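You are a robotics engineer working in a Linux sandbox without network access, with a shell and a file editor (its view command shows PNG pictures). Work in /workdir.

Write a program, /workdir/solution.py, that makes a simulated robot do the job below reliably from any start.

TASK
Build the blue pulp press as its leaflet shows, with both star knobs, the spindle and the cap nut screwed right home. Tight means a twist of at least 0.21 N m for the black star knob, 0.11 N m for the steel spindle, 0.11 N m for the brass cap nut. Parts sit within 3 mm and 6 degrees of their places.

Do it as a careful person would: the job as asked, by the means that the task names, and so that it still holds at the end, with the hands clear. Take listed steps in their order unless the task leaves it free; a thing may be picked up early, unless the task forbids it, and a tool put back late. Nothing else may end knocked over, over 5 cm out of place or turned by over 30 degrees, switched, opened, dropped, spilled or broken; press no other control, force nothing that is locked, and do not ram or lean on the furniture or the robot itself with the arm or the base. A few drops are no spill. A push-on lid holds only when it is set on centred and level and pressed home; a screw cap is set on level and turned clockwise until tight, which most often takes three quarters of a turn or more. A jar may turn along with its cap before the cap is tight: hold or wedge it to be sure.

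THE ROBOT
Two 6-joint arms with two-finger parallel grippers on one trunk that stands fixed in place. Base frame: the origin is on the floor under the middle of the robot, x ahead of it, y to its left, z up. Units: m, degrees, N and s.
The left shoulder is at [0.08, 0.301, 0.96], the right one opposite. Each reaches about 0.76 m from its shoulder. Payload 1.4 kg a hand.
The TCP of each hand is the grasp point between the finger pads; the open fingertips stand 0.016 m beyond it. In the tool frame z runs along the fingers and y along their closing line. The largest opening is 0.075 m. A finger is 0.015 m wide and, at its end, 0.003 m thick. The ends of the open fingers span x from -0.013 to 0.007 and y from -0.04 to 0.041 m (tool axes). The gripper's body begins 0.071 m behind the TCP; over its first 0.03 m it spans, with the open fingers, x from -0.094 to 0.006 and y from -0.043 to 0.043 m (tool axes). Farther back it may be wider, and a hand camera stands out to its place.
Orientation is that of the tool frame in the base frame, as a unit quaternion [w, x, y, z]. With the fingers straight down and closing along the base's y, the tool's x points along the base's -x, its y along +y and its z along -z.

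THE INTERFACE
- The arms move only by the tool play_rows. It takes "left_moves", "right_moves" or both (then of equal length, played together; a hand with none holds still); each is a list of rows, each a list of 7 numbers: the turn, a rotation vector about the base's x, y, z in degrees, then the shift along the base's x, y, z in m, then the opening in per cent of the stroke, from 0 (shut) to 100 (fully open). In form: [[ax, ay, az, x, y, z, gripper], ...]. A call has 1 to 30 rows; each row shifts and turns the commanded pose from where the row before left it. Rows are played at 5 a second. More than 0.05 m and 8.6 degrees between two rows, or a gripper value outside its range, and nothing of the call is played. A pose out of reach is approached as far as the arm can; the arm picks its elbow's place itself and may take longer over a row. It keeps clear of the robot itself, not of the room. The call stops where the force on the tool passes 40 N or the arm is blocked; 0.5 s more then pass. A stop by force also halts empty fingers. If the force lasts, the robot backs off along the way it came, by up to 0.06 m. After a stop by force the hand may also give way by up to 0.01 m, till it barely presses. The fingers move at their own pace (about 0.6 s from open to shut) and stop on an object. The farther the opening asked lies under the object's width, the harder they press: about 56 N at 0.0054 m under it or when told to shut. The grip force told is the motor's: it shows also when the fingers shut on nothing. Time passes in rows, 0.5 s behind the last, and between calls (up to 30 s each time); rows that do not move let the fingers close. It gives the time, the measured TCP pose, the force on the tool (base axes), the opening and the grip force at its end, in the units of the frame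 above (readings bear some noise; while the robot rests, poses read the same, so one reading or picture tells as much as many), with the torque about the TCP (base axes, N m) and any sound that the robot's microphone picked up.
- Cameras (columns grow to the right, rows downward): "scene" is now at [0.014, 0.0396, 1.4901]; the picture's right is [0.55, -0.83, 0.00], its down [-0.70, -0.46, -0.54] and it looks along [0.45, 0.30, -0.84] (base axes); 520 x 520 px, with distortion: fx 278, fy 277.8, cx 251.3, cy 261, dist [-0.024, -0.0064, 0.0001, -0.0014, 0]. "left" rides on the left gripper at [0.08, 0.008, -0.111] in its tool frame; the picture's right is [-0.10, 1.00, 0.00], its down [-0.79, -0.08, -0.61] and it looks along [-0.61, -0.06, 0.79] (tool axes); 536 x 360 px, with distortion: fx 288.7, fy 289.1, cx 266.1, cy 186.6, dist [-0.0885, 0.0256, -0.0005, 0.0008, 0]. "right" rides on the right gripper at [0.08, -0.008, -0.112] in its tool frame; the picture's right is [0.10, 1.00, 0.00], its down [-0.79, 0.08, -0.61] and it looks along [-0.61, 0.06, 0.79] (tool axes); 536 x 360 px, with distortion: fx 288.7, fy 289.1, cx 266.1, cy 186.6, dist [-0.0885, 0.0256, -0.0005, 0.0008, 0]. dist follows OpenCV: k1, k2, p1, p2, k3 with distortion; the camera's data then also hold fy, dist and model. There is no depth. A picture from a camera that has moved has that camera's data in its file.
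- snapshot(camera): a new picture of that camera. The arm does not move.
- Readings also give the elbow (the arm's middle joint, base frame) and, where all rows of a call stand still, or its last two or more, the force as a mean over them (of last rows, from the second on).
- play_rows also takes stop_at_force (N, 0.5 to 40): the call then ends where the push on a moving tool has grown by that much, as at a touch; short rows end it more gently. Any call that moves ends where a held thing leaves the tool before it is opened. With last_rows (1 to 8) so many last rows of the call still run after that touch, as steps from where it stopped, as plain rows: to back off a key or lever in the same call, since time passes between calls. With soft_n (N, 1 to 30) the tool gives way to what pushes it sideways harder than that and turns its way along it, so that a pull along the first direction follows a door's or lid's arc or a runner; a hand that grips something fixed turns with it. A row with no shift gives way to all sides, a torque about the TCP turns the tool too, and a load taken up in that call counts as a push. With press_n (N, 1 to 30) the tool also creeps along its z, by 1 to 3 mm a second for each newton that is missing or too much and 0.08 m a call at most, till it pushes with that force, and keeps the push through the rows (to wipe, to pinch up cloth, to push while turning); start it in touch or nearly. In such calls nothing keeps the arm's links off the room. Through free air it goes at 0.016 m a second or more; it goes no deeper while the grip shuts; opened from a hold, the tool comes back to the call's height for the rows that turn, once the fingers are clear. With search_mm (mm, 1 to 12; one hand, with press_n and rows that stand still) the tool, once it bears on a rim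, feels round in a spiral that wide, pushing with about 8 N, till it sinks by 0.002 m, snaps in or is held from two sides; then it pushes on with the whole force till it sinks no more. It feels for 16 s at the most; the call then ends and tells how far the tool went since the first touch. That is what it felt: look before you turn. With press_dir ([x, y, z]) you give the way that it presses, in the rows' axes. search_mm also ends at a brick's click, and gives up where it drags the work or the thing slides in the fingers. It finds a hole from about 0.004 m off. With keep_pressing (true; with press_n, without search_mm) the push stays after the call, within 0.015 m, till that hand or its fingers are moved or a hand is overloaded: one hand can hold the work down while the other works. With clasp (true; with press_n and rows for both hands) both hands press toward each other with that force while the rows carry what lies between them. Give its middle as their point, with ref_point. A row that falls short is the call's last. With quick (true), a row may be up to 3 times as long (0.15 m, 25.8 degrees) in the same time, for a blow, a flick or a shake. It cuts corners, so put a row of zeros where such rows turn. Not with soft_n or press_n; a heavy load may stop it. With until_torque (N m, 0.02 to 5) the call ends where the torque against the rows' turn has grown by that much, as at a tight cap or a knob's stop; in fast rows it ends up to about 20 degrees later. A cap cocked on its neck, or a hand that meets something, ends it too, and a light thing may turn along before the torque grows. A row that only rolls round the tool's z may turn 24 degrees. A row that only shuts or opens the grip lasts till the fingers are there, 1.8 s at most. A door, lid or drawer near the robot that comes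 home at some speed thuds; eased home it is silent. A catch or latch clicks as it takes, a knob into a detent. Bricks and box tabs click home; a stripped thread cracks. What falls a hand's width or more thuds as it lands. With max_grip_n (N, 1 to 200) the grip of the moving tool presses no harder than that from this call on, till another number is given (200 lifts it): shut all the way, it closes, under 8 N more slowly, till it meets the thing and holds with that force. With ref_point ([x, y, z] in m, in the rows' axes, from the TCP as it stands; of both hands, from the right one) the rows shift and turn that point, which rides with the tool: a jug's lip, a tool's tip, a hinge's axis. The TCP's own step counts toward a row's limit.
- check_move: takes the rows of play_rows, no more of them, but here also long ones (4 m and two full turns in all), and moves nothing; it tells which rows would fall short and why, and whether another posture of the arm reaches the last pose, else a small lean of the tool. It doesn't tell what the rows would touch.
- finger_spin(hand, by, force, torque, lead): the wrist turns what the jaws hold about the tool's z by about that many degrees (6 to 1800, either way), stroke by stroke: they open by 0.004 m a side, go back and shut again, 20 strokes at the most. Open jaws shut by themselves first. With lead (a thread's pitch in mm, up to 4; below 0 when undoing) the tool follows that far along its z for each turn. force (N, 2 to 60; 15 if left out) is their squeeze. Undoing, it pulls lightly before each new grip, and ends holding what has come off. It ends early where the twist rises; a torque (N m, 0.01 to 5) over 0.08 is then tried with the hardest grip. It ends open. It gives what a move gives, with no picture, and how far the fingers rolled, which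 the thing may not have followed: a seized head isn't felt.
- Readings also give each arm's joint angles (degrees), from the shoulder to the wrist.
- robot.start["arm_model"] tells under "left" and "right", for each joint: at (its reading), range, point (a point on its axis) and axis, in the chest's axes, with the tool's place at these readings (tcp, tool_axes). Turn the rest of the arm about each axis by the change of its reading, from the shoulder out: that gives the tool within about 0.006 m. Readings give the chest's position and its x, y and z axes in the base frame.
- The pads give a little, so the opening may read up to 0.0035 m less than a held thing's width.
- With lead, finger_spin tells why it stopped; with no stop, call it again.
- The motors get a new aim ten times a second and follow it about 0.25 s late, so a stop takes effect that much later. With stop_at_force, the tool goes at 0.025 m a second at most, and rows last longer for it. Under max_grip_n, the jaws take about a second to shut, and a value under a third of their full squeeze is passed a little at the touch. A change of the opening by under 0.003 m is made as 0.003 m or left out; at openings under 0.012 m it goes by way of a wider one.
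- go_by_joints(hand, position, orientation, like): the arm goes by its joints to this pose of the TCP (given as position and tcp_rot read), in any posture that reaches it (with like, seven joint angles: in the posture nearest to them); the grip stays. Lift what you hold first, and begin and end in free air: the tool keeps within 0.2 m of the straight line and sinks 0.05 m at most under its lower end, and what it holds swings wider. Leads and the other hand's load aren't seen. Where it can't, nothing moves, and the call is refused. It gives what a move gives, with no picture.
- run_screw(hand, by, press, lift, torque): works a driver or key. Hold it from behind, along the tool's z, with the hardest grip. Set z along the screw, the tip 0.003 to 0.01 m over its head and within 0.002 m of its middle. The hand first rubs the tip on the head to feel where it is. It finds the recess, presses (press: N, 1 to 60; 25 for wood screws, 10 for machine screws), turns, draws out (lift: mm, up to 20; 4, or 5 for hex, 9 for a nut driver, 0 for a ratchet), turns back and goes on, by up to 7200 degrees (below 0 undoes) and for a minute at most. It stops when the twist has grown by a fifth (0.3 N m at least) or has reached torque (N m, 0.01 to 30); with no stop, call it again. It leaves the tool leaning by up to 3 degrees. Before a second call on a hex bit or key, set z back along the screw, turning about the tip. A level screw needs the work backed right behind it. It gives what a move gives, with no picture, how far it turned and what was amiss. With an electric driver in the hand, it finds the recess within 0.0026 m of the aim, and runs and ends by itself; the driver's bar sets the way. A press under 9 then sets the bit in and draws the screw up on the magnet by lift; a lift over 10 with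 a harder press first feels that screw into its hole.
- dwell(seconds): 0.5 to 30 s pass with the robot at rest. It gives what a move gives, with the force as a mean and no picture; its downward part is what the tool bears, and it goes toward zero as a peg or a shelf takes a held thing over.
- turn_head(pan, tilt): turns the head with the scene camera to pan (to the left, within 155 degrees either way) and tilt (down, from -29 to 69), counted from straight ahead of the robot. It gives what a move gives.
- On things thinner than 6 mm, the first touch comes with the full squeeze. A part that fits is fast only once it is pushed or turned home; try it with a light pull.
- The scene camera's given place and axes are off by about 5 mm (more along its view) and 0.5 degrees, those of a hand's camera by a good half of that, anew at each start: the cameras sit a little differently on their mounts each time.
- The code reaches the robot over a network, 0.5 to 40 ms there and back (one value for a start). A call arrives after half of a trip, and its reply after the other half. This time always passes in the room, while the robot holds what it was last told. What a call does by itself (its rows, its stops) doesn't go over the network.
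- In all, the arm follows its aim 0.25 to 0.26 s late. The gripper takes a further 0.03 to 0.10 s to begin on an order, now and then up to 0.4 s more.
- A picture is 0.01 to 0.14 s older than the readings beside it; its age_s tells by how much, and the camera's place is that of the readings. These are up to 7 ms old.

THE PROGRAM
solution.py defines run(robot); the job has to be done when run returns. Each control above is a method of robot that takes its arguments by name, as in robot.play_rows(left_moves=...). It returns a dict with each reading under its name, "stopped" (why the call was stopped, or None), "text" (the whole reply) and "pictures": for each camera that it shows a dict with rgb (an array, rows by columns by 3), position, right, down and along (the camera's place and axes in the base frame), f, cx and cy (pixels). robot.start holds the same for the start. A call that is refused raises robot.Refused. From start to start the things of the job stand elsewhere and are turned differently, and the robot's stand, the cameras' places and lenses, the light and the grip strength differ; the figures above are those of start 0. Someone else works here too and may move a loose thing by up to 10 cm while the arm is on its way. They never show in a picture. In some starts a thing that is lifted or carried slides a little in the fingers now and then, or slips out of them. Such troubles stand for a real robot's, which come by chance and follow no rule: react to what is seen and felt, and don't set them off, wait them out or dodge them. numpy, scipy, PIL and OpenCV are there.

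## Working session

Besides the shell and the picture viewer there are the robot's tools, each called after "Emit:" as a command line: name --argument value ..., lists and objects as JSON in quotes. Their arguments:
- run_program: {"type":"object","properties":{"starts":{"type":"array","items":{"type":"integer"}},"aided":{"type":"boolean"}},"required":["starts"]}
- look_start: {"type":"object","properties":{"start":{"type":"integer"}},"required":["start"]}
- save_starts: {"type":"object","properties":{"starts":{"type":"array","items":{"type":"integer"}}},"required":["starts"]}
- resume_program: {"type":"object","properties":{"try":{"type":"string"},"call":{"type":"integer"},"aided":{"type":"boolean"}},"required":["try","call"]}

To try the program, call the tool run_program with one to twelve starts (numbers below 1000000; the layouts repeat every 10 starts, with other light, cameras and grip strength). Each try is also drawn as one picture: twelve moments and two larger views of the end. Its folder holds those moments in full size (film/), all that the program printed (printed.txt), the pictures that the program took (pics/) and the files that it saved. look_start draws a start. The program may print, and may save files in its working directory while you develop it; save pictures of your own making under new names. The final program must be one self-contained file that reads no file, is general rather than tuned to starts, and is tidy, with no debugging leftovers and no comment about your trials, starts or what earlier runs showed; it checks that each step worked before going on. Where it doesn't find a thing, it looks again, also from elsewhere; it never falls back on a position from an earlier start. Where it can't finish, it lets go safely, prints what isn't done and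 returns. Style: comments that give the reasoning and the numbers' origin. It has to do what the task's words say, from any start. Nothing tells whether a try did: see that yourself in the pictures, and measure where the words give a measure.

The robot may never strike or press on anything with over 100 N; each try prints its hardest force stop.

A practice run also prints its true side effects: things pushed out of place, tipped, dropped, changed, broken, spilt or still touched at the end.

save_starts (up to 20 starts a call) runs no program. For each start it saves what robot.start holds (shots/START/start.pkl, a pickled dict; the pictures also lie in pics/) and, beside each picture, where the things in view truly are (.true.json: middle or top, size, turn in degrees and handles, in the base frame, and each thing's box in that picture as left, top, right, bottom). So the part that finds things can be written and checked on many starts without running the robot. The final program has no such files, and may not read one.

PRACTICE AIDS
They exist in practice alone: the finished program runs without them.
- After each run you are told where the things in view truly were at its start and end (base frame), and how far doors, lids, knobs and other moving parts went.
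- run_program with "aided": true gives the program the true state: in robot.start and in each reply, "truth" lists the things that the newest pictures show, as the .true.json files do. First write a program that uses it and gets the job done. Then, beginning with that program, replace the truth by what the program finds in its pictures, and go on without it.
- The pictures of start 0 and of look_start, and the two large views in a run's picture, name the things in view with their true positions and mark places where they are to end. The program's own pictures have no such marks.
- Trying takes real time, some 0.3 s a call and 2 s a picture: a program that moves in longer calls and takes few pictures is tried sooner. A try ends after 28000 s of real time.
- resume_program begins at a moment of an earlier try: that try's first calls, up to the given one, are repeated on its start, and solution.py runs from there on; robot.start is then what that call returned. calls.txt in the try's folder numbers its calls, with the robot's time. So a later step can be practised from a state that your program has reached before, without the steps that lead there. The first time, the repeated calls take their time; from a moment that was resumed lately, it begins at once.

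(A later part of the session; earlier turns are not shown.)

```bash
cd /workdir; free -m; df -h /workdir | tail -1; ls -d runs/025*; for d in runs/025*; do echo "== $d $(ls $d | tr '\n' ' ') $(wc -l < $d/dev.txt 2>/dev/null)"; tail -2 $d/dev.txt 2>/dev/null | cut -c1-200; done; cat runs/025_start79/printed.txt | tail; ps aux --sort=-rss | head -5 | cut -c1-200
```

```text
               total        used        free      shared  buff/cache   available
Mem:            3984         304        3743          13         121        3680
Swap:              0           0           0
/dev/vda        252G   11G   71G  13% /
runs/025_start60
runs/025_start61
runs/025_start62
runs/025_start63
runs/025_start64
runs/025_start65
runs/025_start66
runs/025_start67
runs/025_start68
runs/025_start69
runs/025_start72
runs/025_start79
== runs/025_start60 dev.txt my pics printed.txt solution.py  14
[61] spot pillar 0 0.73 0 0.81 0 0.15 0 0.13
[61] spot pillar 0 0.73 0 0.15 0 0.13 0 0.10
== runs/025_start61 dev.txt my pics printed.txt solution.py  14
[60] spot pillar 0 0.76 0 0.78 0 0.17 0 0.0849
[60] spot pillar 0 0.76 0 0.17 0 0.0849 0 0.0587
== runs/025_start62 dev.txt my pics printed.txt solution.py  14
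[62] spot pillar 0 0.77 0 0.83 0 0.12 0 0.0980
[62] spot pillar 0 0.77 0 0.12 0 0.0980 0 0.14
== runs/025_start63 dev.txt my pics printed.txt solution.py  14
[67] spot pillar 0 0.66 0 0.62 0 0.22
[67] spot pillar 0 0.62 0 0.22 0 0.17
== runs/025_start64 dev.txt my pics printed.txt solution.py  14
[64] spot pillar 0 0.61 0 0.80 0 0.0721 0 0.13
[64] spot pillar 0 0.61 0 0.0721 0 0.13 0 0.19
== runs/025_start65 calls.pkl calls.txt dev.txt film film.png log.pkl my pics printed.txt solution.py  679
   truth [([0.51, -0.02, 0.958], 135.0, 0)]
== checkpoint nut 1416 t 2944.2 wall 7117 cpu 261 MB 443
== runs/025_start66 dev.txt my pics printed.txt solution.py  15
[61] spot pillar 0 0.0727 0 0.0332 0 0.21 0 0.18
[61] spot pillar 0 0.63 0 0.21 0 0.0860 0 0.18
== runs/025_start67 dev.txt my pics printed.txt solution.py  15
[64] spot pillar 0 0.0731 0 0.13 0 0.16 0 0.0803
[64] spot pillar 0 0.70 0 0.13 0 0.17 0 0.14
== runs/025_start68 calls.pkl calls.txt dev.txt film film.png log.pkl my pics printed.txt solution.py  651
   truth [([0.561, -0.12, 0.958], -84.0, 0)]
== checkpoint nut 1461 t 3152.7 wall 7620 cpu 289 MB 451
== runs/025_start69 dev.txt my pics printed.txt solution.py  14
[60] spot pillar 0 0.56 0 0.68 0 0.11 0 0.22
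[60] spot pillar 0 0.56 0 0.11 0 0.22 0 0.19
== runs/025_start72 dev.txt my pics printed.txt solution.py  14
[62] spot pillar 0 0.75 0 0.81 0 0.14 0 0.13
[62] spot pillar 0 0.75 0 0.14 0 0.13 0 0.23
== runs/025_start79 calls.txt dev.txt film film.png my pics printed.txt solution.py  14
[60] spot pillar 0 0.69 0 0.64 0 0.17 0 0.26
[60] spot pillar 0 0.64 0 0.17 0 0.26 0 0.0661
USER       PID %CPU %MEM    VSZ   RSS TTY      STAT START   TIME COMMAND
root         1  0.5  0.3  67352 15332 ?        S<Ll 03:00   5:00 /process_api --firecracker-init --addr 0.0.0.0:2024 --max-ws-buffer-size 32768 --block-local-connections --log-vsock-port 5002 --contro
agent    19762  0.0  0.1   7112  4236 ?        R    17:24   0:00 ps aux --sort=-rss
agent    19764  0.0  0.0   7696  3416 ?        S    17:24   0:00 cut -c1-200
```

```bash
cd /workdir && for s in 65 68; do echo "=== $s"; grep -n -E "FORCED|mishap|again|truth.*believed|at seat|!|plan |staging|checkpoint" runs/025_start$s/dev.txt | cut -c1-210; done
```

```text
=== 65
17:== checkpoint survey 73 t 140.7 wall 790 cpu 108 MB 392
19:[73] plan cup 0.99 0 35 112.50 90.00 True
37:== checkpoint cup 108 t 212.9 wall 865 cpu 118 MB 413
38:[108] plan dish 0.66 1 45 52.50 52.50 True
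56:== checkpoint dish 156 t 298.5 wall 951 cpu 124 MB 437
57:[156] plan disc 0.50 1 15 120.00 97.50 True
82:== checkpoint disc 222 t 403.6 wall 1083 cpu 132 MB 437
83:[222] plan basket 0.88 0 40 52.50 82.50 True
104:== checkpoint basket 269 t 486.4 wall 1186 cpu 141 MB 437
105:[269] plan ram 0.98 0 35 105.00 30.00 True
112:FORCED DROP ram 88.98951702900636 [0.48 0.2  0.8 ]
113:[295] mishap forced drop
115:[307] again #36 True
116:   truth [([0.396, 0.156, 0.76], 114.0, 109)] believed [0.405, 0.156, 0.754]
117:[307] plan ram 0.50 0 70 90.00 45.00 True
135:== checkpoint ram 353 t 645.7 wall 1365 cpu 151 MB 443
136:[353] plan pillar 0.86 1 45 127.50 127.50 True
154:== checkpoint pillar 395 t 719.7 wall 1479 cpu 155 MB 443
155:[395] plan pillar 0.99 1 35 60.00 112.50 True
176:== checkpoint pillar 439 t 797.0 wall 1606 cpu 162 MB 443
177:[439] plan yoke 0.86 1 35 165.00 165.00 True
195:== checkpoint yoke 480 t 872.6 wall 1734 cpu 168 MB 443
196:[480] plan knob 0.88 1 45 22.50 157.50 True
300:== checkpoint knob 694 t 1348.7 wall 2879 cpu 183 MB 443
301:[694] plan knob 0.96 1 30 0.0000 150.00 True
352:   ! play_rows None [] None [([-0.02, 0.06, 0.0], [0.7, -0.2, -0.2])]
353:[821] mishap the right arm was hindered
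411:== checkpoint knob 893 t 1801.9 wall 3993 cpu 201 MB 443
412:[893] staging 0.0000 0.47 0.78
413:[893] plan spindle 0.78 1 185 150.00 157.50 False
423:[919] plan spindle 0.78 0 55 352.50 67.50 True
429:[934] mishap the left arm was hindered
430:[936] mishap the left arm was hindered
431:[938] plan spindle 0.60 0 70 352.50 82.50 True
436:[947] mishap the left arm was hindered
437:[949] plan spindle 0.48 0 60 345.00 30.00 True
515:== checkpoint spindle 1111 t 2355.3 wall 5358 cpu 236 MB 443
516:[1111] plan wheel 0.97 1 40 30.00 195.00 True
540:== checkpoint wheel 1162 t 2438.3 wall 5479 cpu 243 MB 443
541:[1162] plan nut 0.86 1 35 22.50 195.00 True
679:== checkpoint nut 1416 t 2944.2 wall 7117 cpu 261 MB 443
=== 68
17:== checkpoint survey 78 t 154.2 wall 810 cpu 107 MB 393
19:[78] staging -1 0.28 0.75
20:[78] plan spindle 0.29 1 -55 195.00 180.00 False
30:[103] plan cup 0.84 0 40 67.50 60.00 True
48:== checkpoint cup 140 t 291.7 wall 945 cpu 129 MB 412
49:[140] plan dish 0.49 1 30 45.00 45.00 True
68:== checkpoint dish 187 t 380.1 wall 1040 cpu 135 MB 412
69:[187] plan disc 0.47 1 20 75.00 82.50 True
90:== checkpoint disc 248 t 481.0 wall 1174 cpu 143 MB 412
91:[248] plan basket 0.85 1 50 135.00 82.50 True
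112:== checkpoint basket 305 t 579.5 wall 1304 cpu 151 MB 412
113:[305] plan ram 0.74 0 60 97.50 105.00 True
137:== checkpoint ram 366 t 680.5 wall 1437 cpu 159 MB 451
138:[366] plan pillar 0.95 1 45 75.00 120.00 True
145:FORCED DROP pillar 14.99741533892581 [0.44 0.02 0.87]
146:   ! play_rows None ['heard: thud'] None [([-0.02, -0.03, -0.08], [-4.3, -2.3, -0.8])]
147:[386] mishap forced drop
149:[397] again #47 True
150:   truth [([0.418, -0.176, 0.78], -103.0, 0), ([0.478, 0.077, 0.75], 141.0, 90)] believed [0.489, 0.076, 0.743]
151:[397] staging 0.42 0.38 0.88
152:[397] plan pillar 0.42 0 70 90.00 45.00 True
194:== checkpoint pillar 497 t 905.5 wall 1789 cpu 181 MB 451
195:[497] plan pillar 0.99 1 35 52.50 105.00 True
213:== checkpoint pillar 536 t 982.3 wall 1918 cpu 187 MB 451
214:[536] plan yoke 0.75 1 35 322.50 142.50 True
216:[542] mishap the yoke is not where it was
218:[548] again #71 True
219:   truth [([0.392, -0.372, 0.751], 84.0, 0)] believed [0.4, -0.374, 0.744]
220:[548] plan yoke 0.66 1 35 322.50 142.50 True
238:== checkpoint yoke 592 t 1091.9 wall 2059 cpu 195 MB 451
239:[592] plan knob 0.85 1 45 15.00 157.50 True
245:   ! play_rows stopped in row 9 (right hand): the held thing left the tool; the commanded pose is now the measured one [] None [([-0.03, 0.05, -0.01], [0.6, -0.3, -0.1])]
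246:[611] mishap the right arm stopped in row 9 (right hand): the held thing left the tool; the commanded pose is now the measured one
248:[620] again #81 True
249:   truth [([0.483, -0.368, 0.75], -20.0, 0), ([0.488, -0.23, 0.75], -178.0, 180)] believed [0.497, -0.232, 0.744]
250:[620] staging 0.0000 0.26 0.81
251:[620] plan knob 0.29 1 230 202.50 270.00 False
259:[645] plan knob 0.56 1 60 22.50 150.00 True
275:FORCED LOSS knob
276:[696] mishap forced loss
277:[707] at seat #92 0.63 0.66 0.66 0.28 0.13 [ -2.5   0.5 129.6   0.    0.4   6.5]
286:[722] mishap the fingers don't get round the knob
354:== checkpoint knob 856 t 1708.0 wall 3536 cpu 225 MB 451
355:[856] plan knob 0.87 1 40 30.00 157.50 True
450:== checkpoint knob 1052 t 2176.6 wall 4867 cpu 243 MB 451
451:[1052] plan spindle 0.74 1 65 15.00 262.50 True
544:== checkpoint spindle 1229 t 2606.6 wall 6288 cpu 258 MB 451
545:[1229] plan wheel 0.97 1 40 15.00 142.50 True
569:== checkpoint wheel 1285 t 2706.3 wall 6447 cpu 269 MB 451
570:[1285] plan nut 0.84 1 35 67.50 142.50 True
651:== checkpoint nut 1461 t 3152.7 wall 7620 cpu 289 MB 451
```

```bash
cd /workdir && cat q2.py q1.py q3.py; python3 q2.py 025 2>&1 | cut -c1-420; sed -n 345,360p runs/025_start65/dev.txt | cut -c1-200; sed -n 412,445p runs/025_start65/dev.txt | cut -c1-200; sed -n 274,296p runs/025_start68/dev.txt | cut -c1-250
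```

```text
from off import *
import glob,re
for f in sorted(glob.glob('runs/%s_start*/calls.pkl'%sys.argv[1])):
    C=load(f)['calls']
    for i,(n,k,r) in enumerate(C):
        t=[l for l in r.get('text','').split('\n') if 'reach' in l or 'leant' in l or 'short' in l]
        if t or r.get('stopped'):
            a='left' if 'left_moves' in k or k.get('hand')=='left' else 'right'
            print(f[5:16],i+1,a,len(k.get(a+'_moves',[])),r[a+'_joint angles'],r.get('stopped'),[x[:230] for x in t])
from off import *
run,nid,ai,lo,hi=sys.argv[1],int(sys.argv[2]),int(sys.argv[3]),int(sys.argv[4]),int(sys.argv[5])
D=load(f'runs/{run}/calls.pkl');C=D['calls']
N=load(f'runs/{run}/my/%03d.pkl'%nid);arm=N['arms'][ai];w=N['subjects'][-1];k_=arm.name
for i in range(lo-1,hi):
    n,k,r=C[i]
    if k_+'_position' not in r or n=='snapshot': print(i+1,n,k);continue
    arm.read(r);T=arm.hand.T;p=carried(T,PINCH)
    rows=k.get(k_+'_moves')
    print(i+1,n[:4],len(rows or []),'sum',np.sum(rows,0)[:6]*[1,1,1,1e3,1e3,1e3] if rows else '','pinch',((p-w.T[:3,3])*1e3).round(1),'q',arm.reading.round(1),np.array(r[k_+'_joint angles'])[2],'F',r[k_+'_ft_force'],r['stopped'] or '')
    t=[l for l in r['text'].split('\n') if 'reach' in l or 'leant' in l or 'short' in l]
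    if t: print('    ',t)
from off import *
run,nid,ai,lo,hi=sys.argv[1],*map(int,sys.argv[2:6])
D=load(f'runs/{run}/calls.pkl');C=D['calls']
N=load(f'runs/{run}/my/%03d.pkl'%nid);arm=N['arms'][ai];a=arm.name
names=['up']*3+['fore%d'%i for i in range(8)]+['pitch%d'%i for i in range(3)]+['hand%d'%i for i in range(28)]+['fing']*200
for i in range(lo-1,hi):
    n,k,r=C[i]
    if a+'_position' not in r or n=='snapshot':continue
    arm.read(r);P,R=arm.balls(arm.q,finger_balls(arm.opening));o=[]
    for t in N['things']:
        d=apart(t,P)-R;j=d.argmin()
        if d[j]<.02:o.append((t.name,names[j],round(d[j]*1e3,1),(carried(inverse(t.T),P[j])*1e3).round().tolist()))
    print(i+1,len(k.get(a+'_moves',[])),arm.q.round(1),o,r[a+'_ft_force'])
025_start65 820 right 1 [29.4, 43.6, 0.0, 57.8, 65.0, 116.0, 63.7] None ["right hand out of reach, approached as far as the arm can: row 1 (row 1: the arm can't take that pose from this posture; short by 0.0 m and 3.0 degrees)"]
025_start65 933 left 11 [26.2, 52.2, 0.0, 94.1, 38.4, 53.7, 87.4] None ['the left forearm leant on something, up to 15 N']
025_start65 934 left 0 [26.1, 52.1, 0.0, 94.2, 38.2, 53.8, 87.5] None ['the left forearm leant on something, up to 15 N']
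025_start65 935 left 10 [26.0, 46.4, 0.0, 93.8, 44.3, 53.8, 87.4] None ['the left forearm leant on something, up to 14 N']
025_start65 946 left 1 [30.8, 43.8, 0.0, 93.9, 44.0, 68.3, 93.3] None ['the left forearm leant on something, up to 5 N']
025_start65 947 left 0 [30.7, 43.8, 0.0, 93.9, 44.1, 68.3, 93.3] None ['the left forearm leant on something, up to 5 N']
025_start68 610 right 10 [11.9, 21.7, 0.0, 126.8, 2.1, 125.3, 51.6] stopped in row 9 (right hand): the held thing left the tool; the commanded pose is now the measured one []
[805] stroke False False 119.99 0.0700 0.0327 0.0031
[809] stroke False False 119.98 0.0600 0.0325 0.0027
[813] eye #98 0.60 0.97
   true [([0.51, 0.055, 0.91], 89.0, 0), ([0.51, -0.095, 0.913], 151.0, 0)]
[813] high [  0.    0.  166.5  -0.   -0.    2.4]
[815] stroke False False 119.91 0.12 0.0325 0.0024
[819] stroke False False 119.50 0.12 0.0321 0.0019
   ! play_rows None [] None [([-0.02, 0.06, 0.0], [0.7, -0.2, -0.2])]
[821] mishap the right arm was hindered
   truth before [([0.51, 0.055, 0.91], 89.0, 0), ([0.51, -0.095, 0.912], -88.0, 0)]
[822] strokes knob 0.58 1 35 180.00 127.50
[826] eye #99 0.61 0.98
   true [([0.51, 0.055, 0.91], 89.0, 0), ([0.51, -0.095, 0.912], -88.0, 0)]
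[828] eye #100 0.55 0.93
   true [([0.51, 0.055, 0.91], 89.0, 0), ([0.51, -0.095, 0.912], -88.0, 0)]
   trim [[-2.0,-0.5,-0.4 -0.1,-0.3,0.1]] rot [-0.  -0.6 -1. ]
[893] staging 0.0000 0.47 0.78
[893] plan spindle 0.78 1 185 150.00 157.50 False
[897] lying #104 16.26 1.00 [0.  0.  1.  1.  1.1 0. ]
   true [([0.63, -0.213, 0.755], -85.0, 90)]
[899] lying #105 17.19 1.00 [-0.   0.  -1.  -0.5 -0.3  0. ]
   true [([0.63, -0.213, 0.755], -85.0, 90)]
   trim [[-0.4,-1.7,0.2]] rot [-0.5 -0.2 -0.9]
   trim [[-0.6,0.4,-3.4 -0.5,0.4,-3.2 -0.3,0.0,-2.8 -0.1,-0.2,-2.4 -0.3,-0.4,-2.3 0.7,0.2,0.4]] rot [-0.  -0.3  0.3]
[908] grip [-0.   0.3 -0.3 -0.5 -0.3  0.2] 0.0156
[910] hold #106 0.63 0.60 0.54 [ 0.1 -0.1  0.  -0.2 -0.2 -0.4] inhand [-0.8  1.8 24.2] 161.60
   trim [[-0.5,-0.1,0.4]] rot [-0.1  0.2  0.1]
[919] plan spindle 0.78 0 55 352.50 67.50 True
[924] lying #107 9.02 1.00 [ -3.2  -6.4   6.   22.7 -13.8   0. ]
   true [([0.353, -0.002, 0.755], -29.0, 90)]
[926] lying #108 19.76 1.00 [-3.3 -6.3 -7.  -0.3  2.3  0. ]
   true [([0.353, -0.002, 0.755], -29.0, 90)]
   trim [[6.3,-0.5,0.6 2.8,0.4,-0.5 2.5,0.2,-0.8 0.3,1.0,-0.7 -0.6,-0.8,-0.2 -0.9,-0.7,-0.4]] rot [ 1.   2.9 -4.1]
[934] mishap the left arm was hindered
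[936] mishap the left arm was hindered
[938] plan spindle 0.60 0 70 352.50 82.50 True
[943] lying #109 17.94 1.00 [-3.6 -6.  -0.   0.3 -0.4  0. ]
   true [([0.353, -0.002, 0.755], -29.0, 90)]
[945] lying #110 17.14 1.00 [-3.6 -6.  -0.  -0.4  0.3  0. ]
   true [([0.353, -0.002, 0.755], -29.0, 90)]
[947] mishap the left arm was hindered
[949] plan spindle 0.48 0 60 345.00 30.00 True
[954] lying #111 21.16 1.00 [-3.5 -6.1  2.   1.7 -0.9  0. ]
   true [([0.353, -0.002, 0.755], -29.0, 90)]
[956] lying #112 21.50 1.00 [-3.4 -6.2  0.  -0.4 -0.2  0. ]
   true [([0.353, -0.002, 0.755], -29.0, 90)]
   trim [[-0.0,-0.8,0.6]] rot [-0.3 -0.4 -0.1]
   trim [[-0.7,-0.4,-1.0]] rot [-0.   0.2  0. ]
[960] grip [ 0.  -0.1  0.1  0.3  0.6  1. ] 0.0287
[962] hold #113 0.45 0.48 0.39 [-0.1  2.7  0.2 -0.6  0.4 -0.1] inhand [-1.5  0.2 11. ] 62.80
[691] depth 0.0074 [  -2.5    0.7 -132.2    1.5    0.1   -8.6]
FORCED LOSS knob
[696] mishap forced loss
[707] at seat #92 0.63 0.66 0.66 0.28 0.13 [ -2.5   0.5 129.6   0.    0.4   6.5]
   truth before [([0.479, -0.367, 0.75], -20.0, 0), ([0.56, -0.045, 0.918], -103.0, 0)]
[707] strokes knob 0.48 1 70 157.50 97.50
[711] eye #93 0.77 0.99
   true [([0.479, -0.367, 0.75], -20.0, 0), ([0.56, -0.045, 0.918], -103.0, 0)]
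[713] eye #94 0.49 0.97
   true [([0.479, -0.367, 0.75], -20.0, 0), ([0.56, -0.045, 0.918], -103.0, 0)]
   trim [[-1.3,-1.1,-0.7]] rot [-0.1 -0.4 -1.1]
   trim [[-7.7,0.3,-23.1 -7.6,0.5,-23.4 -5.5,-0.0,-21.2 -5.5,-0.2,-21.4 -3.6,-0.5,-18.9 -6.7,-0.5,-17.1 -10.4,0.2,-17.3]] rot [0.5 3.2 3.5]
[722] mishap the fingers don't get round the knob
   truth before [([0.479, -0.367, 0.75], -20.0, 0), ([0.56, -0.045, 0.918], -103.0, 0)]
[723] strokes knob 0.47 1 45 165.00 97.50
[726] eye #95 0.61 0.99
   true [([0.479, -0.367, 0.75], -20.0, 0), ([0.56, -0.045, 0.918], -103.0, 0)]
[728] eye #96 0.62 0.99
   true [([0.479, -0.367, 0.75], -20.0, 0), ([0.56, -0.045, 0.918], -103.0, 0)]
   trim [[-1.2,-1.2,-3.0]] rot [ 0.   0.  -0.2]
   trim [[1.3,-0.3,-2.9 0.7,-0.0,-1.6 0.9,0.1,-0.6]] rot [ 0.2  0.9 -0.8]
[735] stroke False False 96.23 0.0700 0.0328 0.0076
[739] stroke False False 97.74 0.12 0.0328 0.0072
```

```bash
cd /workdir && python3 q3.py 025_start65 108 0 926 936 | cut -c1-300; python3 q3.py 025_start65 110 0 944 948 | cut -c1-300; python3 q3.py 025_start68 94 1 713 722 | cut -c1-300; python3 q1.py 025_start65 98 1 816 821 | cut -c1-250
```

```text
927 3 [ 26.6  45.9 101.8  30.5  54.6  91.5] [('yoke', 'pitch1', np.float64(17.1), [-120.0, -56.0, 26.0]), ('knob', 'pitch1', np.float64(18.4), [-47.0, 55.0, 8.0]), ('spindle', 'fing', np.float64(17.0), [-21.0, 26.0, 48.0])] [-3.0, 0.2, -0.3]
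928 3 [ 26.5  46.  101.5  30.5  54.6  89.7] [('yoke', 'pitch1', np.float64(17.1), [-120.0, -55.0, 27.0]), ('knob', 'pitch1', np.float64(17.5), [-45.0, 55.0, 8.0]), ('spindle', 'fing', np.float64(16.5), [-20.0, 26.0, 49.0])] [-4.8, 1.2, 0.7]
929 3 [ 26.5  46.2 101.1  30.5  54.7  89.7] [('yoke', 'pitch1', np.float64(16.3), [-119.0, -53.0, 27.0]), ('knob', 'pitch1', np.float64(15.8), [-44.0, 54.0, 9.0]), ('spindle', 'fing', np.float64(14.8), [-20.0, 23.0, 49.0])] [-4.0, 0.6, 1.0]
930 3 [ 26.2  46.2 101.2  30.4  54.7  89.6] [('yoke', 'pitch1', np.float64(18.6), [-122.0, -53.0, 26.0]), ('knob', 'pitch1', np.float64(16.6), [-43.0, 56.0, 8.0]), ('spindle', 'fing', np.float64(14.3), [-20.0, 23.0, 51.0])] [-2.3, 0.5, 1.4]
931 3 [ 26.2  46.2 101.1  30.4  54.7  89.5] [('yoke', 'pitch1', np.float64(18.5), [-122.0, -53.0, 27.0]), ('knob', 'pitch1', np.float64(16.3), [-43.0, 56.0, 8.0]), ('spindle', 'fing', np.float64(14.2), [-20.0, 23.0, 51.0])] [1.2, -0.6, -0.9]
932 1 [ 26.2  46.2 101.1  30.4  54.7  89.5] [('yoke', 'pitch1', np.float64(18.5), [-122.0, -53.0, 27.0]), ('knob', 'pitch1', np.float64(16.3), [-43.0, 56.0, 8.0]), ('spindle', 'fing', np.float64(14.2), [-20.0, 23.0, 51.0])] [1.0, -0.7, -0.9]
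933 11 [26.3 53.6 94.2 35.5 54.4 84.5] [('base', 'fing', np.float64(9.5), [-35.0, -117.0, 22.0]), ('yoke', 'pitch1', np.float64(5.4), [-116.0, -40.0, -6.0]), ('knob', 'pitch1', np.float64(3.2), [-32.0, 47.0, -24.0]), ('cup', 'fing', np.float64(15.8), [-24.0, -40.0, 38.0]), ('pillar', 'pitch1', np.fl
934 0 [26.3 53.5 94.4 35.3 54.4 84.5] [('base', 'fing', np.float64(10.0), [-35.0, -117.0, 22.0]), ('yoke', 'pitch1', np.float64(6.0), [-116.0, -41.0, -6.0]), ('knob', 'pitch1', np.float64(3.8), [-32.0, 48.0, -24.0]), ('cup', 'fing', np.float64(16.3), [-25.0, -41.0, 38.0]), ('pillar', 'pitch1', np.fl
935 10 [26.3 47.9 93.9 41.5 54.4 84.5] [('base', 'pitch1', np.float64(15.7), [-115.0, -40.0, 176.0]), ('yoke', 'pitch1', np.float64(8.0), [-115.0, -40.0, 34.0]), ('knob', 'pitch1', np.float64(3.1), [-32.0, 47.0, 16.0])] [-0.1, -0.3, -2.7]
936 0 [26.3 47.9 93.9 41.4 54.4 84.5] [('base', 'pitch1', np.float64(15.7), [-115.0, -40.0, 176.0]), ('yoke', 'pitch1', np.float64(8.0), [-115.0, -40.0, 34.0]), ('knob', 'pitch1', np.float64(3.1), [-32.0, 47.0, 16.0])] [-0.6, -0.8, -0.6]
944 8 [31.  45.1 94.  41.4 69.  90.3] [('yoke', 'pitch1', np.float64(11.3), [-80.0, -58.0, 56.0]), ('knob', 'pitch1', np.float64(6.9), [-56.0, 16.0, 37.0])] [0.9, -0.7, 1.9]
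946 1 [31.  45.1 94.  41.2 69.  90.3] [('yoke', 'pitch1', np.float64(11.1), [-80.0, -58.0, 56.0]), ('knob', 'pitch1', np.float64(6.8), [-56.0, 16.0, 37.0]), ('spindle', 'fing', np.float64(19.9), [-23.0, 28.0, 49.0])] [-0.7, 0.6, 0.4]
947 0 [31.  45.2 94.  41.2 69.  90.3] [('yoke', 'pitch1', np.float64(11.0), [-80.0, -58.0, 56.0]), ('knob', 'pitch1', np.float64(6.6), [-56.0, 16.0, 38.0]), ('spindle', 'fing', np.float64(19.8), [-23.0, 28.0, 49.0])] [-0.7, 0.7, 0.4]
948 10 [31.  40.8 91.7 48.2 69.  90.3] [('knob', 'pitch1', np.float64(18.0), [-57.0, 15.0, 76.0])] [-0.9, -0.5, -2.4]
714 1 [ 12.6  39.5  82.    8.   32.4 -34.2] [('base', 'hand23', np.float64(4.1), [71.0, -27.0, 169.0]), ('pillar', 'hand23', np.float64(12.7), [-23.0, -13.0, 107.0]), ('yoke', 'hand23', np.float64(-3.5), [-71.0, 27.0, 27.0]), ('knob', 'fing', np.float64(9.7), [17.0, -20.0, 33.0])] [2.2, 0.5, -0.4]
715 10 [ 12.6  38.9  84.7   1.8  34.4 -30.9] [('base', 'hand23', np.float64(3.6), [71.0, -26.0, 167.0]), ('pillar', 'hand23', np.float64(10.3), [-23.0, -12.0, 104.0]), ('yoke', 'hand23', np.float64(-5.3), [-71.0, 27.0, 25.0]), ('knob', 'fing', np.float64(9.2), [-2.0, 18.0, 32.0])] [-0.6, -0.3, 13.2]
716 3 [ 12.6  38.8  84.7   2.   34.4 -30.9] [('base', 'hand23', np.float64(3.8), [71.0, -26.0, 167.0]), ('pillar', 'hand23', np.float64(10.9), [-23.0, -13.0, 105.0]), ('yoke', 'hand23', np.float64(-4.9), [-71.0, 27.0, 25.0]), ('knob', 'fing', np.float64(9.5), [-3.0, 18.0, 32.0])] [-0.3, 0.0, 10.1]
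717 3 [ 12.7  38.7  84.8   2.8  34.4 -32.3] [('base', 'hand23', np.float64(4.1), [71.0, -27.0, 166.0]), ('pillar', 'hand23', np.float64(10.2), [-23.0, -13.0, 104.0]), ('yoke', 'hand23', np.float64(-5.1), [-71.0, 27.0, 24.0]), ('knob', 'fing', np.float64(7.0), [-4.0, 20.0, 30.0])] [-2.1, 0.0, 13.7]
718 3 [ 12.8  38.7  84.6   3.2  34.4 -32.8] [('base', 'hand23', np.float64(3.4), [71.0, -26.0, 167.0]), ('pillar', 'hand23', np.float64(10.2), [-23.0, -13.0, 104.0]), ('yoke', 'hand23', np.float64(-5.4), [-71.0, 27.0, 25.0]), ('knob', 'fing', np.float64(7.0), [-4.0, 20.0, 30.0])] [-3.4, -2.3, 16.9]
719 3 [ 12.9  38.4  85.7   2.5  34.6 -33.5] [('base', 'hand23', np.float64(4.3), [71.0, -27.0, 165.0]), ('pillar', 'hand23', np.float64(9.1), [-23.0, -13.0, 102.0]), ('yoke', 'hand23', np.float64(-5.4), [-71.0, 27.0, 23.0]), ('knob', 'fing', np.float64(5.1), [-5.0, 22.0, 27.0])] [-4.5, -1.6, 21.0]
720 3 [ 13.2  38.4  86.    1.6  36.3 -32.8] [('base', 'hand23', np.float64(4.4), [71.0, -27.0, 164.0]), ('pillar', 'hand23', np.float64(8.8), [-24.0, -13.0, 102.0]), ('yoke', 'hand23', np.float64(-5.5), [-71.0, 27.0, 22.0]), ('knob', 'fing', np.float64(2.9), [-2.0, 19.0, 25.0])] [-4.8, -1.9, 22.9]
721 3 [ 13.2  38.2  87.   -1.   37.5 -31. ] [('base', 'hand23', np.float64(4.7), [70.0, -27.0, 164.0]), ('pillar', 'hand23', np.float64(8.5), [-24.0, -13.0, 101.0]), ('yoke', 'hand23', np.float64(-5.4), [-71.0, 28.0, 21.0]), ('knob', 'fing', np.float64(2.4), [0.0, 16.0, 25.0])] [-6.5, -2.9, 24.9]
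722 3 [ 13.2  37.6  87.4  -1.8  37.5 -30.7] [('base', 'hand23', np.float64(4.1), [70.0, -27.0, 168.0]), ('pillar', 'hand23', np.float64(11.4), [-24.0, -12.0, 105.0]), ('yoke', 'hand23', np.float64(-4.4), [-70.0, 27.0, 25.0]), ('knob', 'fing', np.float64(7.4), [1.0, 16.0, 30.0])] [-1.8, 0.2, 3.5]
816 play 1 sum [0. 0. 0. 0. 0. 0.] pinch [ 0.9 -0.5 14.5] q [ 29.4  44.   57.4  65.4 115.9  64. ] 0.0 F [0.6, 0.5, -0.1] 
817 play 25 sum [  1.8   -5.7  120.43   8.34  -8.1   13.42] pinch [-0.7 -0.3 14.7] q [ 18.9  42.3  60.3  62.4  62.1 -59.5] 0.0 F [-6.9, -0.5, -1.6] 
818 play 1 sum [0. 0. 0. 0. 0. 0.] pinch [ 0.3 -0.2 15.9] q [ 18.8  42.7  59.6  62.9  62.  -59.6] 0.0 F [-2.8, 0.8, 1.0] 
819 play 25 sum [  -4.28    1.39 -120.51   -8.35    8.1   -13.83] pinch [ 0.6 -0.2 14.7] q [ 29.5  43.6  58.1  64.7 116.   63.7] 0.0 F [-5.3, -4.2, 1.6] 
820 play 1 sum [0. 0. 0. 0. 0. 0.] pinch [ 0.5 -0.3 15.2] q [ 29.3  43.5  58.   64.9 115.9  63.7] 0.0 F [0.7, -0.2, -0.2] 
     ["right hand out of reach, approached as far as the arm can: row 1 (row 1: the arm can't take that pose from this posture; short by 0.0 m and 3.0 degrees)"]
821 go_b 0 sum  pinch [ 0.6 -0.3 15.5] q [ 29.3  43.6  57.9  65.  115.9  63.6] 0.0 F [1.7, 1.0, 0.4] 
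```

View /workdir/runs/025_start65/film.png

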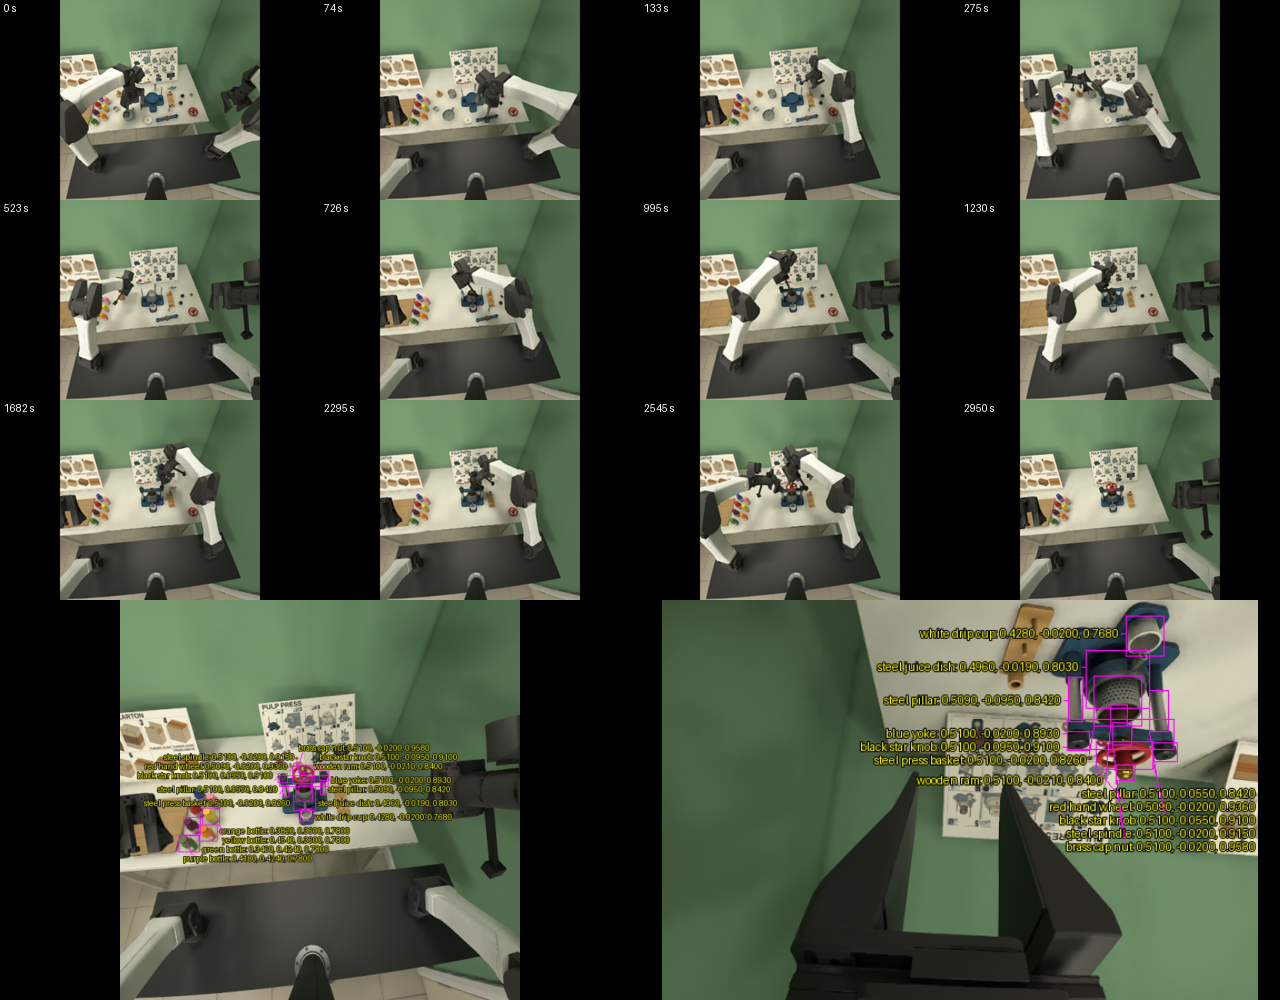

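```bash
cd /workdir && ls && wc -l src/*.py && cat dev/cfg.py && cat build.py && free -m
```

```text
F.pkl
G.pkl
a1.py
a2.py
a3.py
a4.py
a5.py
a6.py
a7.py
a8.py
a9.py
b1.py
b2.py
b3.py
b4.py
b5.py
build.py
c1.py
c2.py
c3.py
c4.py
c5.py
c6.py
cams.pkl
cams2.pkl
cl.py
d1.py
d2.py
d3.py
d4.py
d5.py
d6.py
d7.py
d8.py
d9.py
dev
ds
dsu.py
e.py
e1.py
e2.py
e3.py
e4.py
e5.py
e6.py
e7.py
e8.py
e9.py
ed.py
exp
fs1.py
h1.py
kin.py
lay.py
lay2.py
lay3.py
lays.pkl
lint.py
m1.py
m2.py
m3.py
m4.py
m5.py
m6.py
m7.py
m8.py
m9.py
mk_lay.py
mock.py
off.py
old
p1.py
p2.py
p3.py
pics
plot.py
q1.py
q2.py
q3.py
q4.py
q5.py
q6.py
q7.py
q8.py
q9.py
r1.py
resume.txt
rk.py
rk10.py
rk2.py
rk3.py
rk4.py
rk5.py
rk6.py
rk7.py
rk8.py
rk9.py
runs
s1.py
s2.py
s3.py
s4.py
s5.py
s6.py
s7.py
s8.py
sh.py
sh2.py
sheet.py
shots
sl.py
solution.py
sp.pkl
sp2.pkl
spd.py
src
start0
tb1.py
tb2.py
tb3.py
tb4.py
util.py
v.py
v2.py
v3.py
v4.py
v5.py
   344 src/10_shapes.py
    88 src/20_parts.py
   149 src/30_kinematics.py
   175 src/40_vision.py
   226 src/45_search.py
   237 src/50_arm.py
   173 src/60_room.py
   390 src/70_survey.py
   261 src/75_planning.py
   360 src/80_handling.py
    81 src/85_screwing.py
   181 src/90_run.py
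  2665 total
LIMIT[0]=8000
SKIP={}
STRESS={61:'nut',63:'nut'}
DROP.update({60:dict(pillar=(90,.06)),61:dict(knob=(130,.06)),63:dict(cup=(90,.06)),64:dict(nut=(90,.06)),65:dict(ram=(90,.07)),66:dict(basket=(90,.07)),67:dict(knob=(15,.15)),68:dict(pillar=(15,.17)),79:dict(nut=(15,.12))})
SEATLOSS.update({62:['pillar'],68:['knob'],72:['spindle','disc'],69:['yoke'],64:['wheel'],66:['nut']})
"""build.py [dev file ...]: joins src/ (and dev files) into solution.py"""
import glob,sys,os
def source(): return ''.join(open(f).read() for f in sorted(glob.glob('/workdir/src/*.py')))
if __name__=='__main__':
    s=source()+''.join('\n\n'+open(f).read() for f in sys.argv[1:])
    compile(s,'solution.py','exec');open('/workdir/solution.py','w').write(s);print(len(s.split('\n')),'lines')
    os.makedirs('/tmp/chk',exist_ok=True);os.system('cd /tmp/chk && python3 -c "import runpy;runpy.run_path(\'/workdir/solution.py\');print(\'imports\')"')
               total        used        free      shared  buff/cache   available
Mem:            3984         369        3470          13         386        3614
Swap:              0           0           0
```

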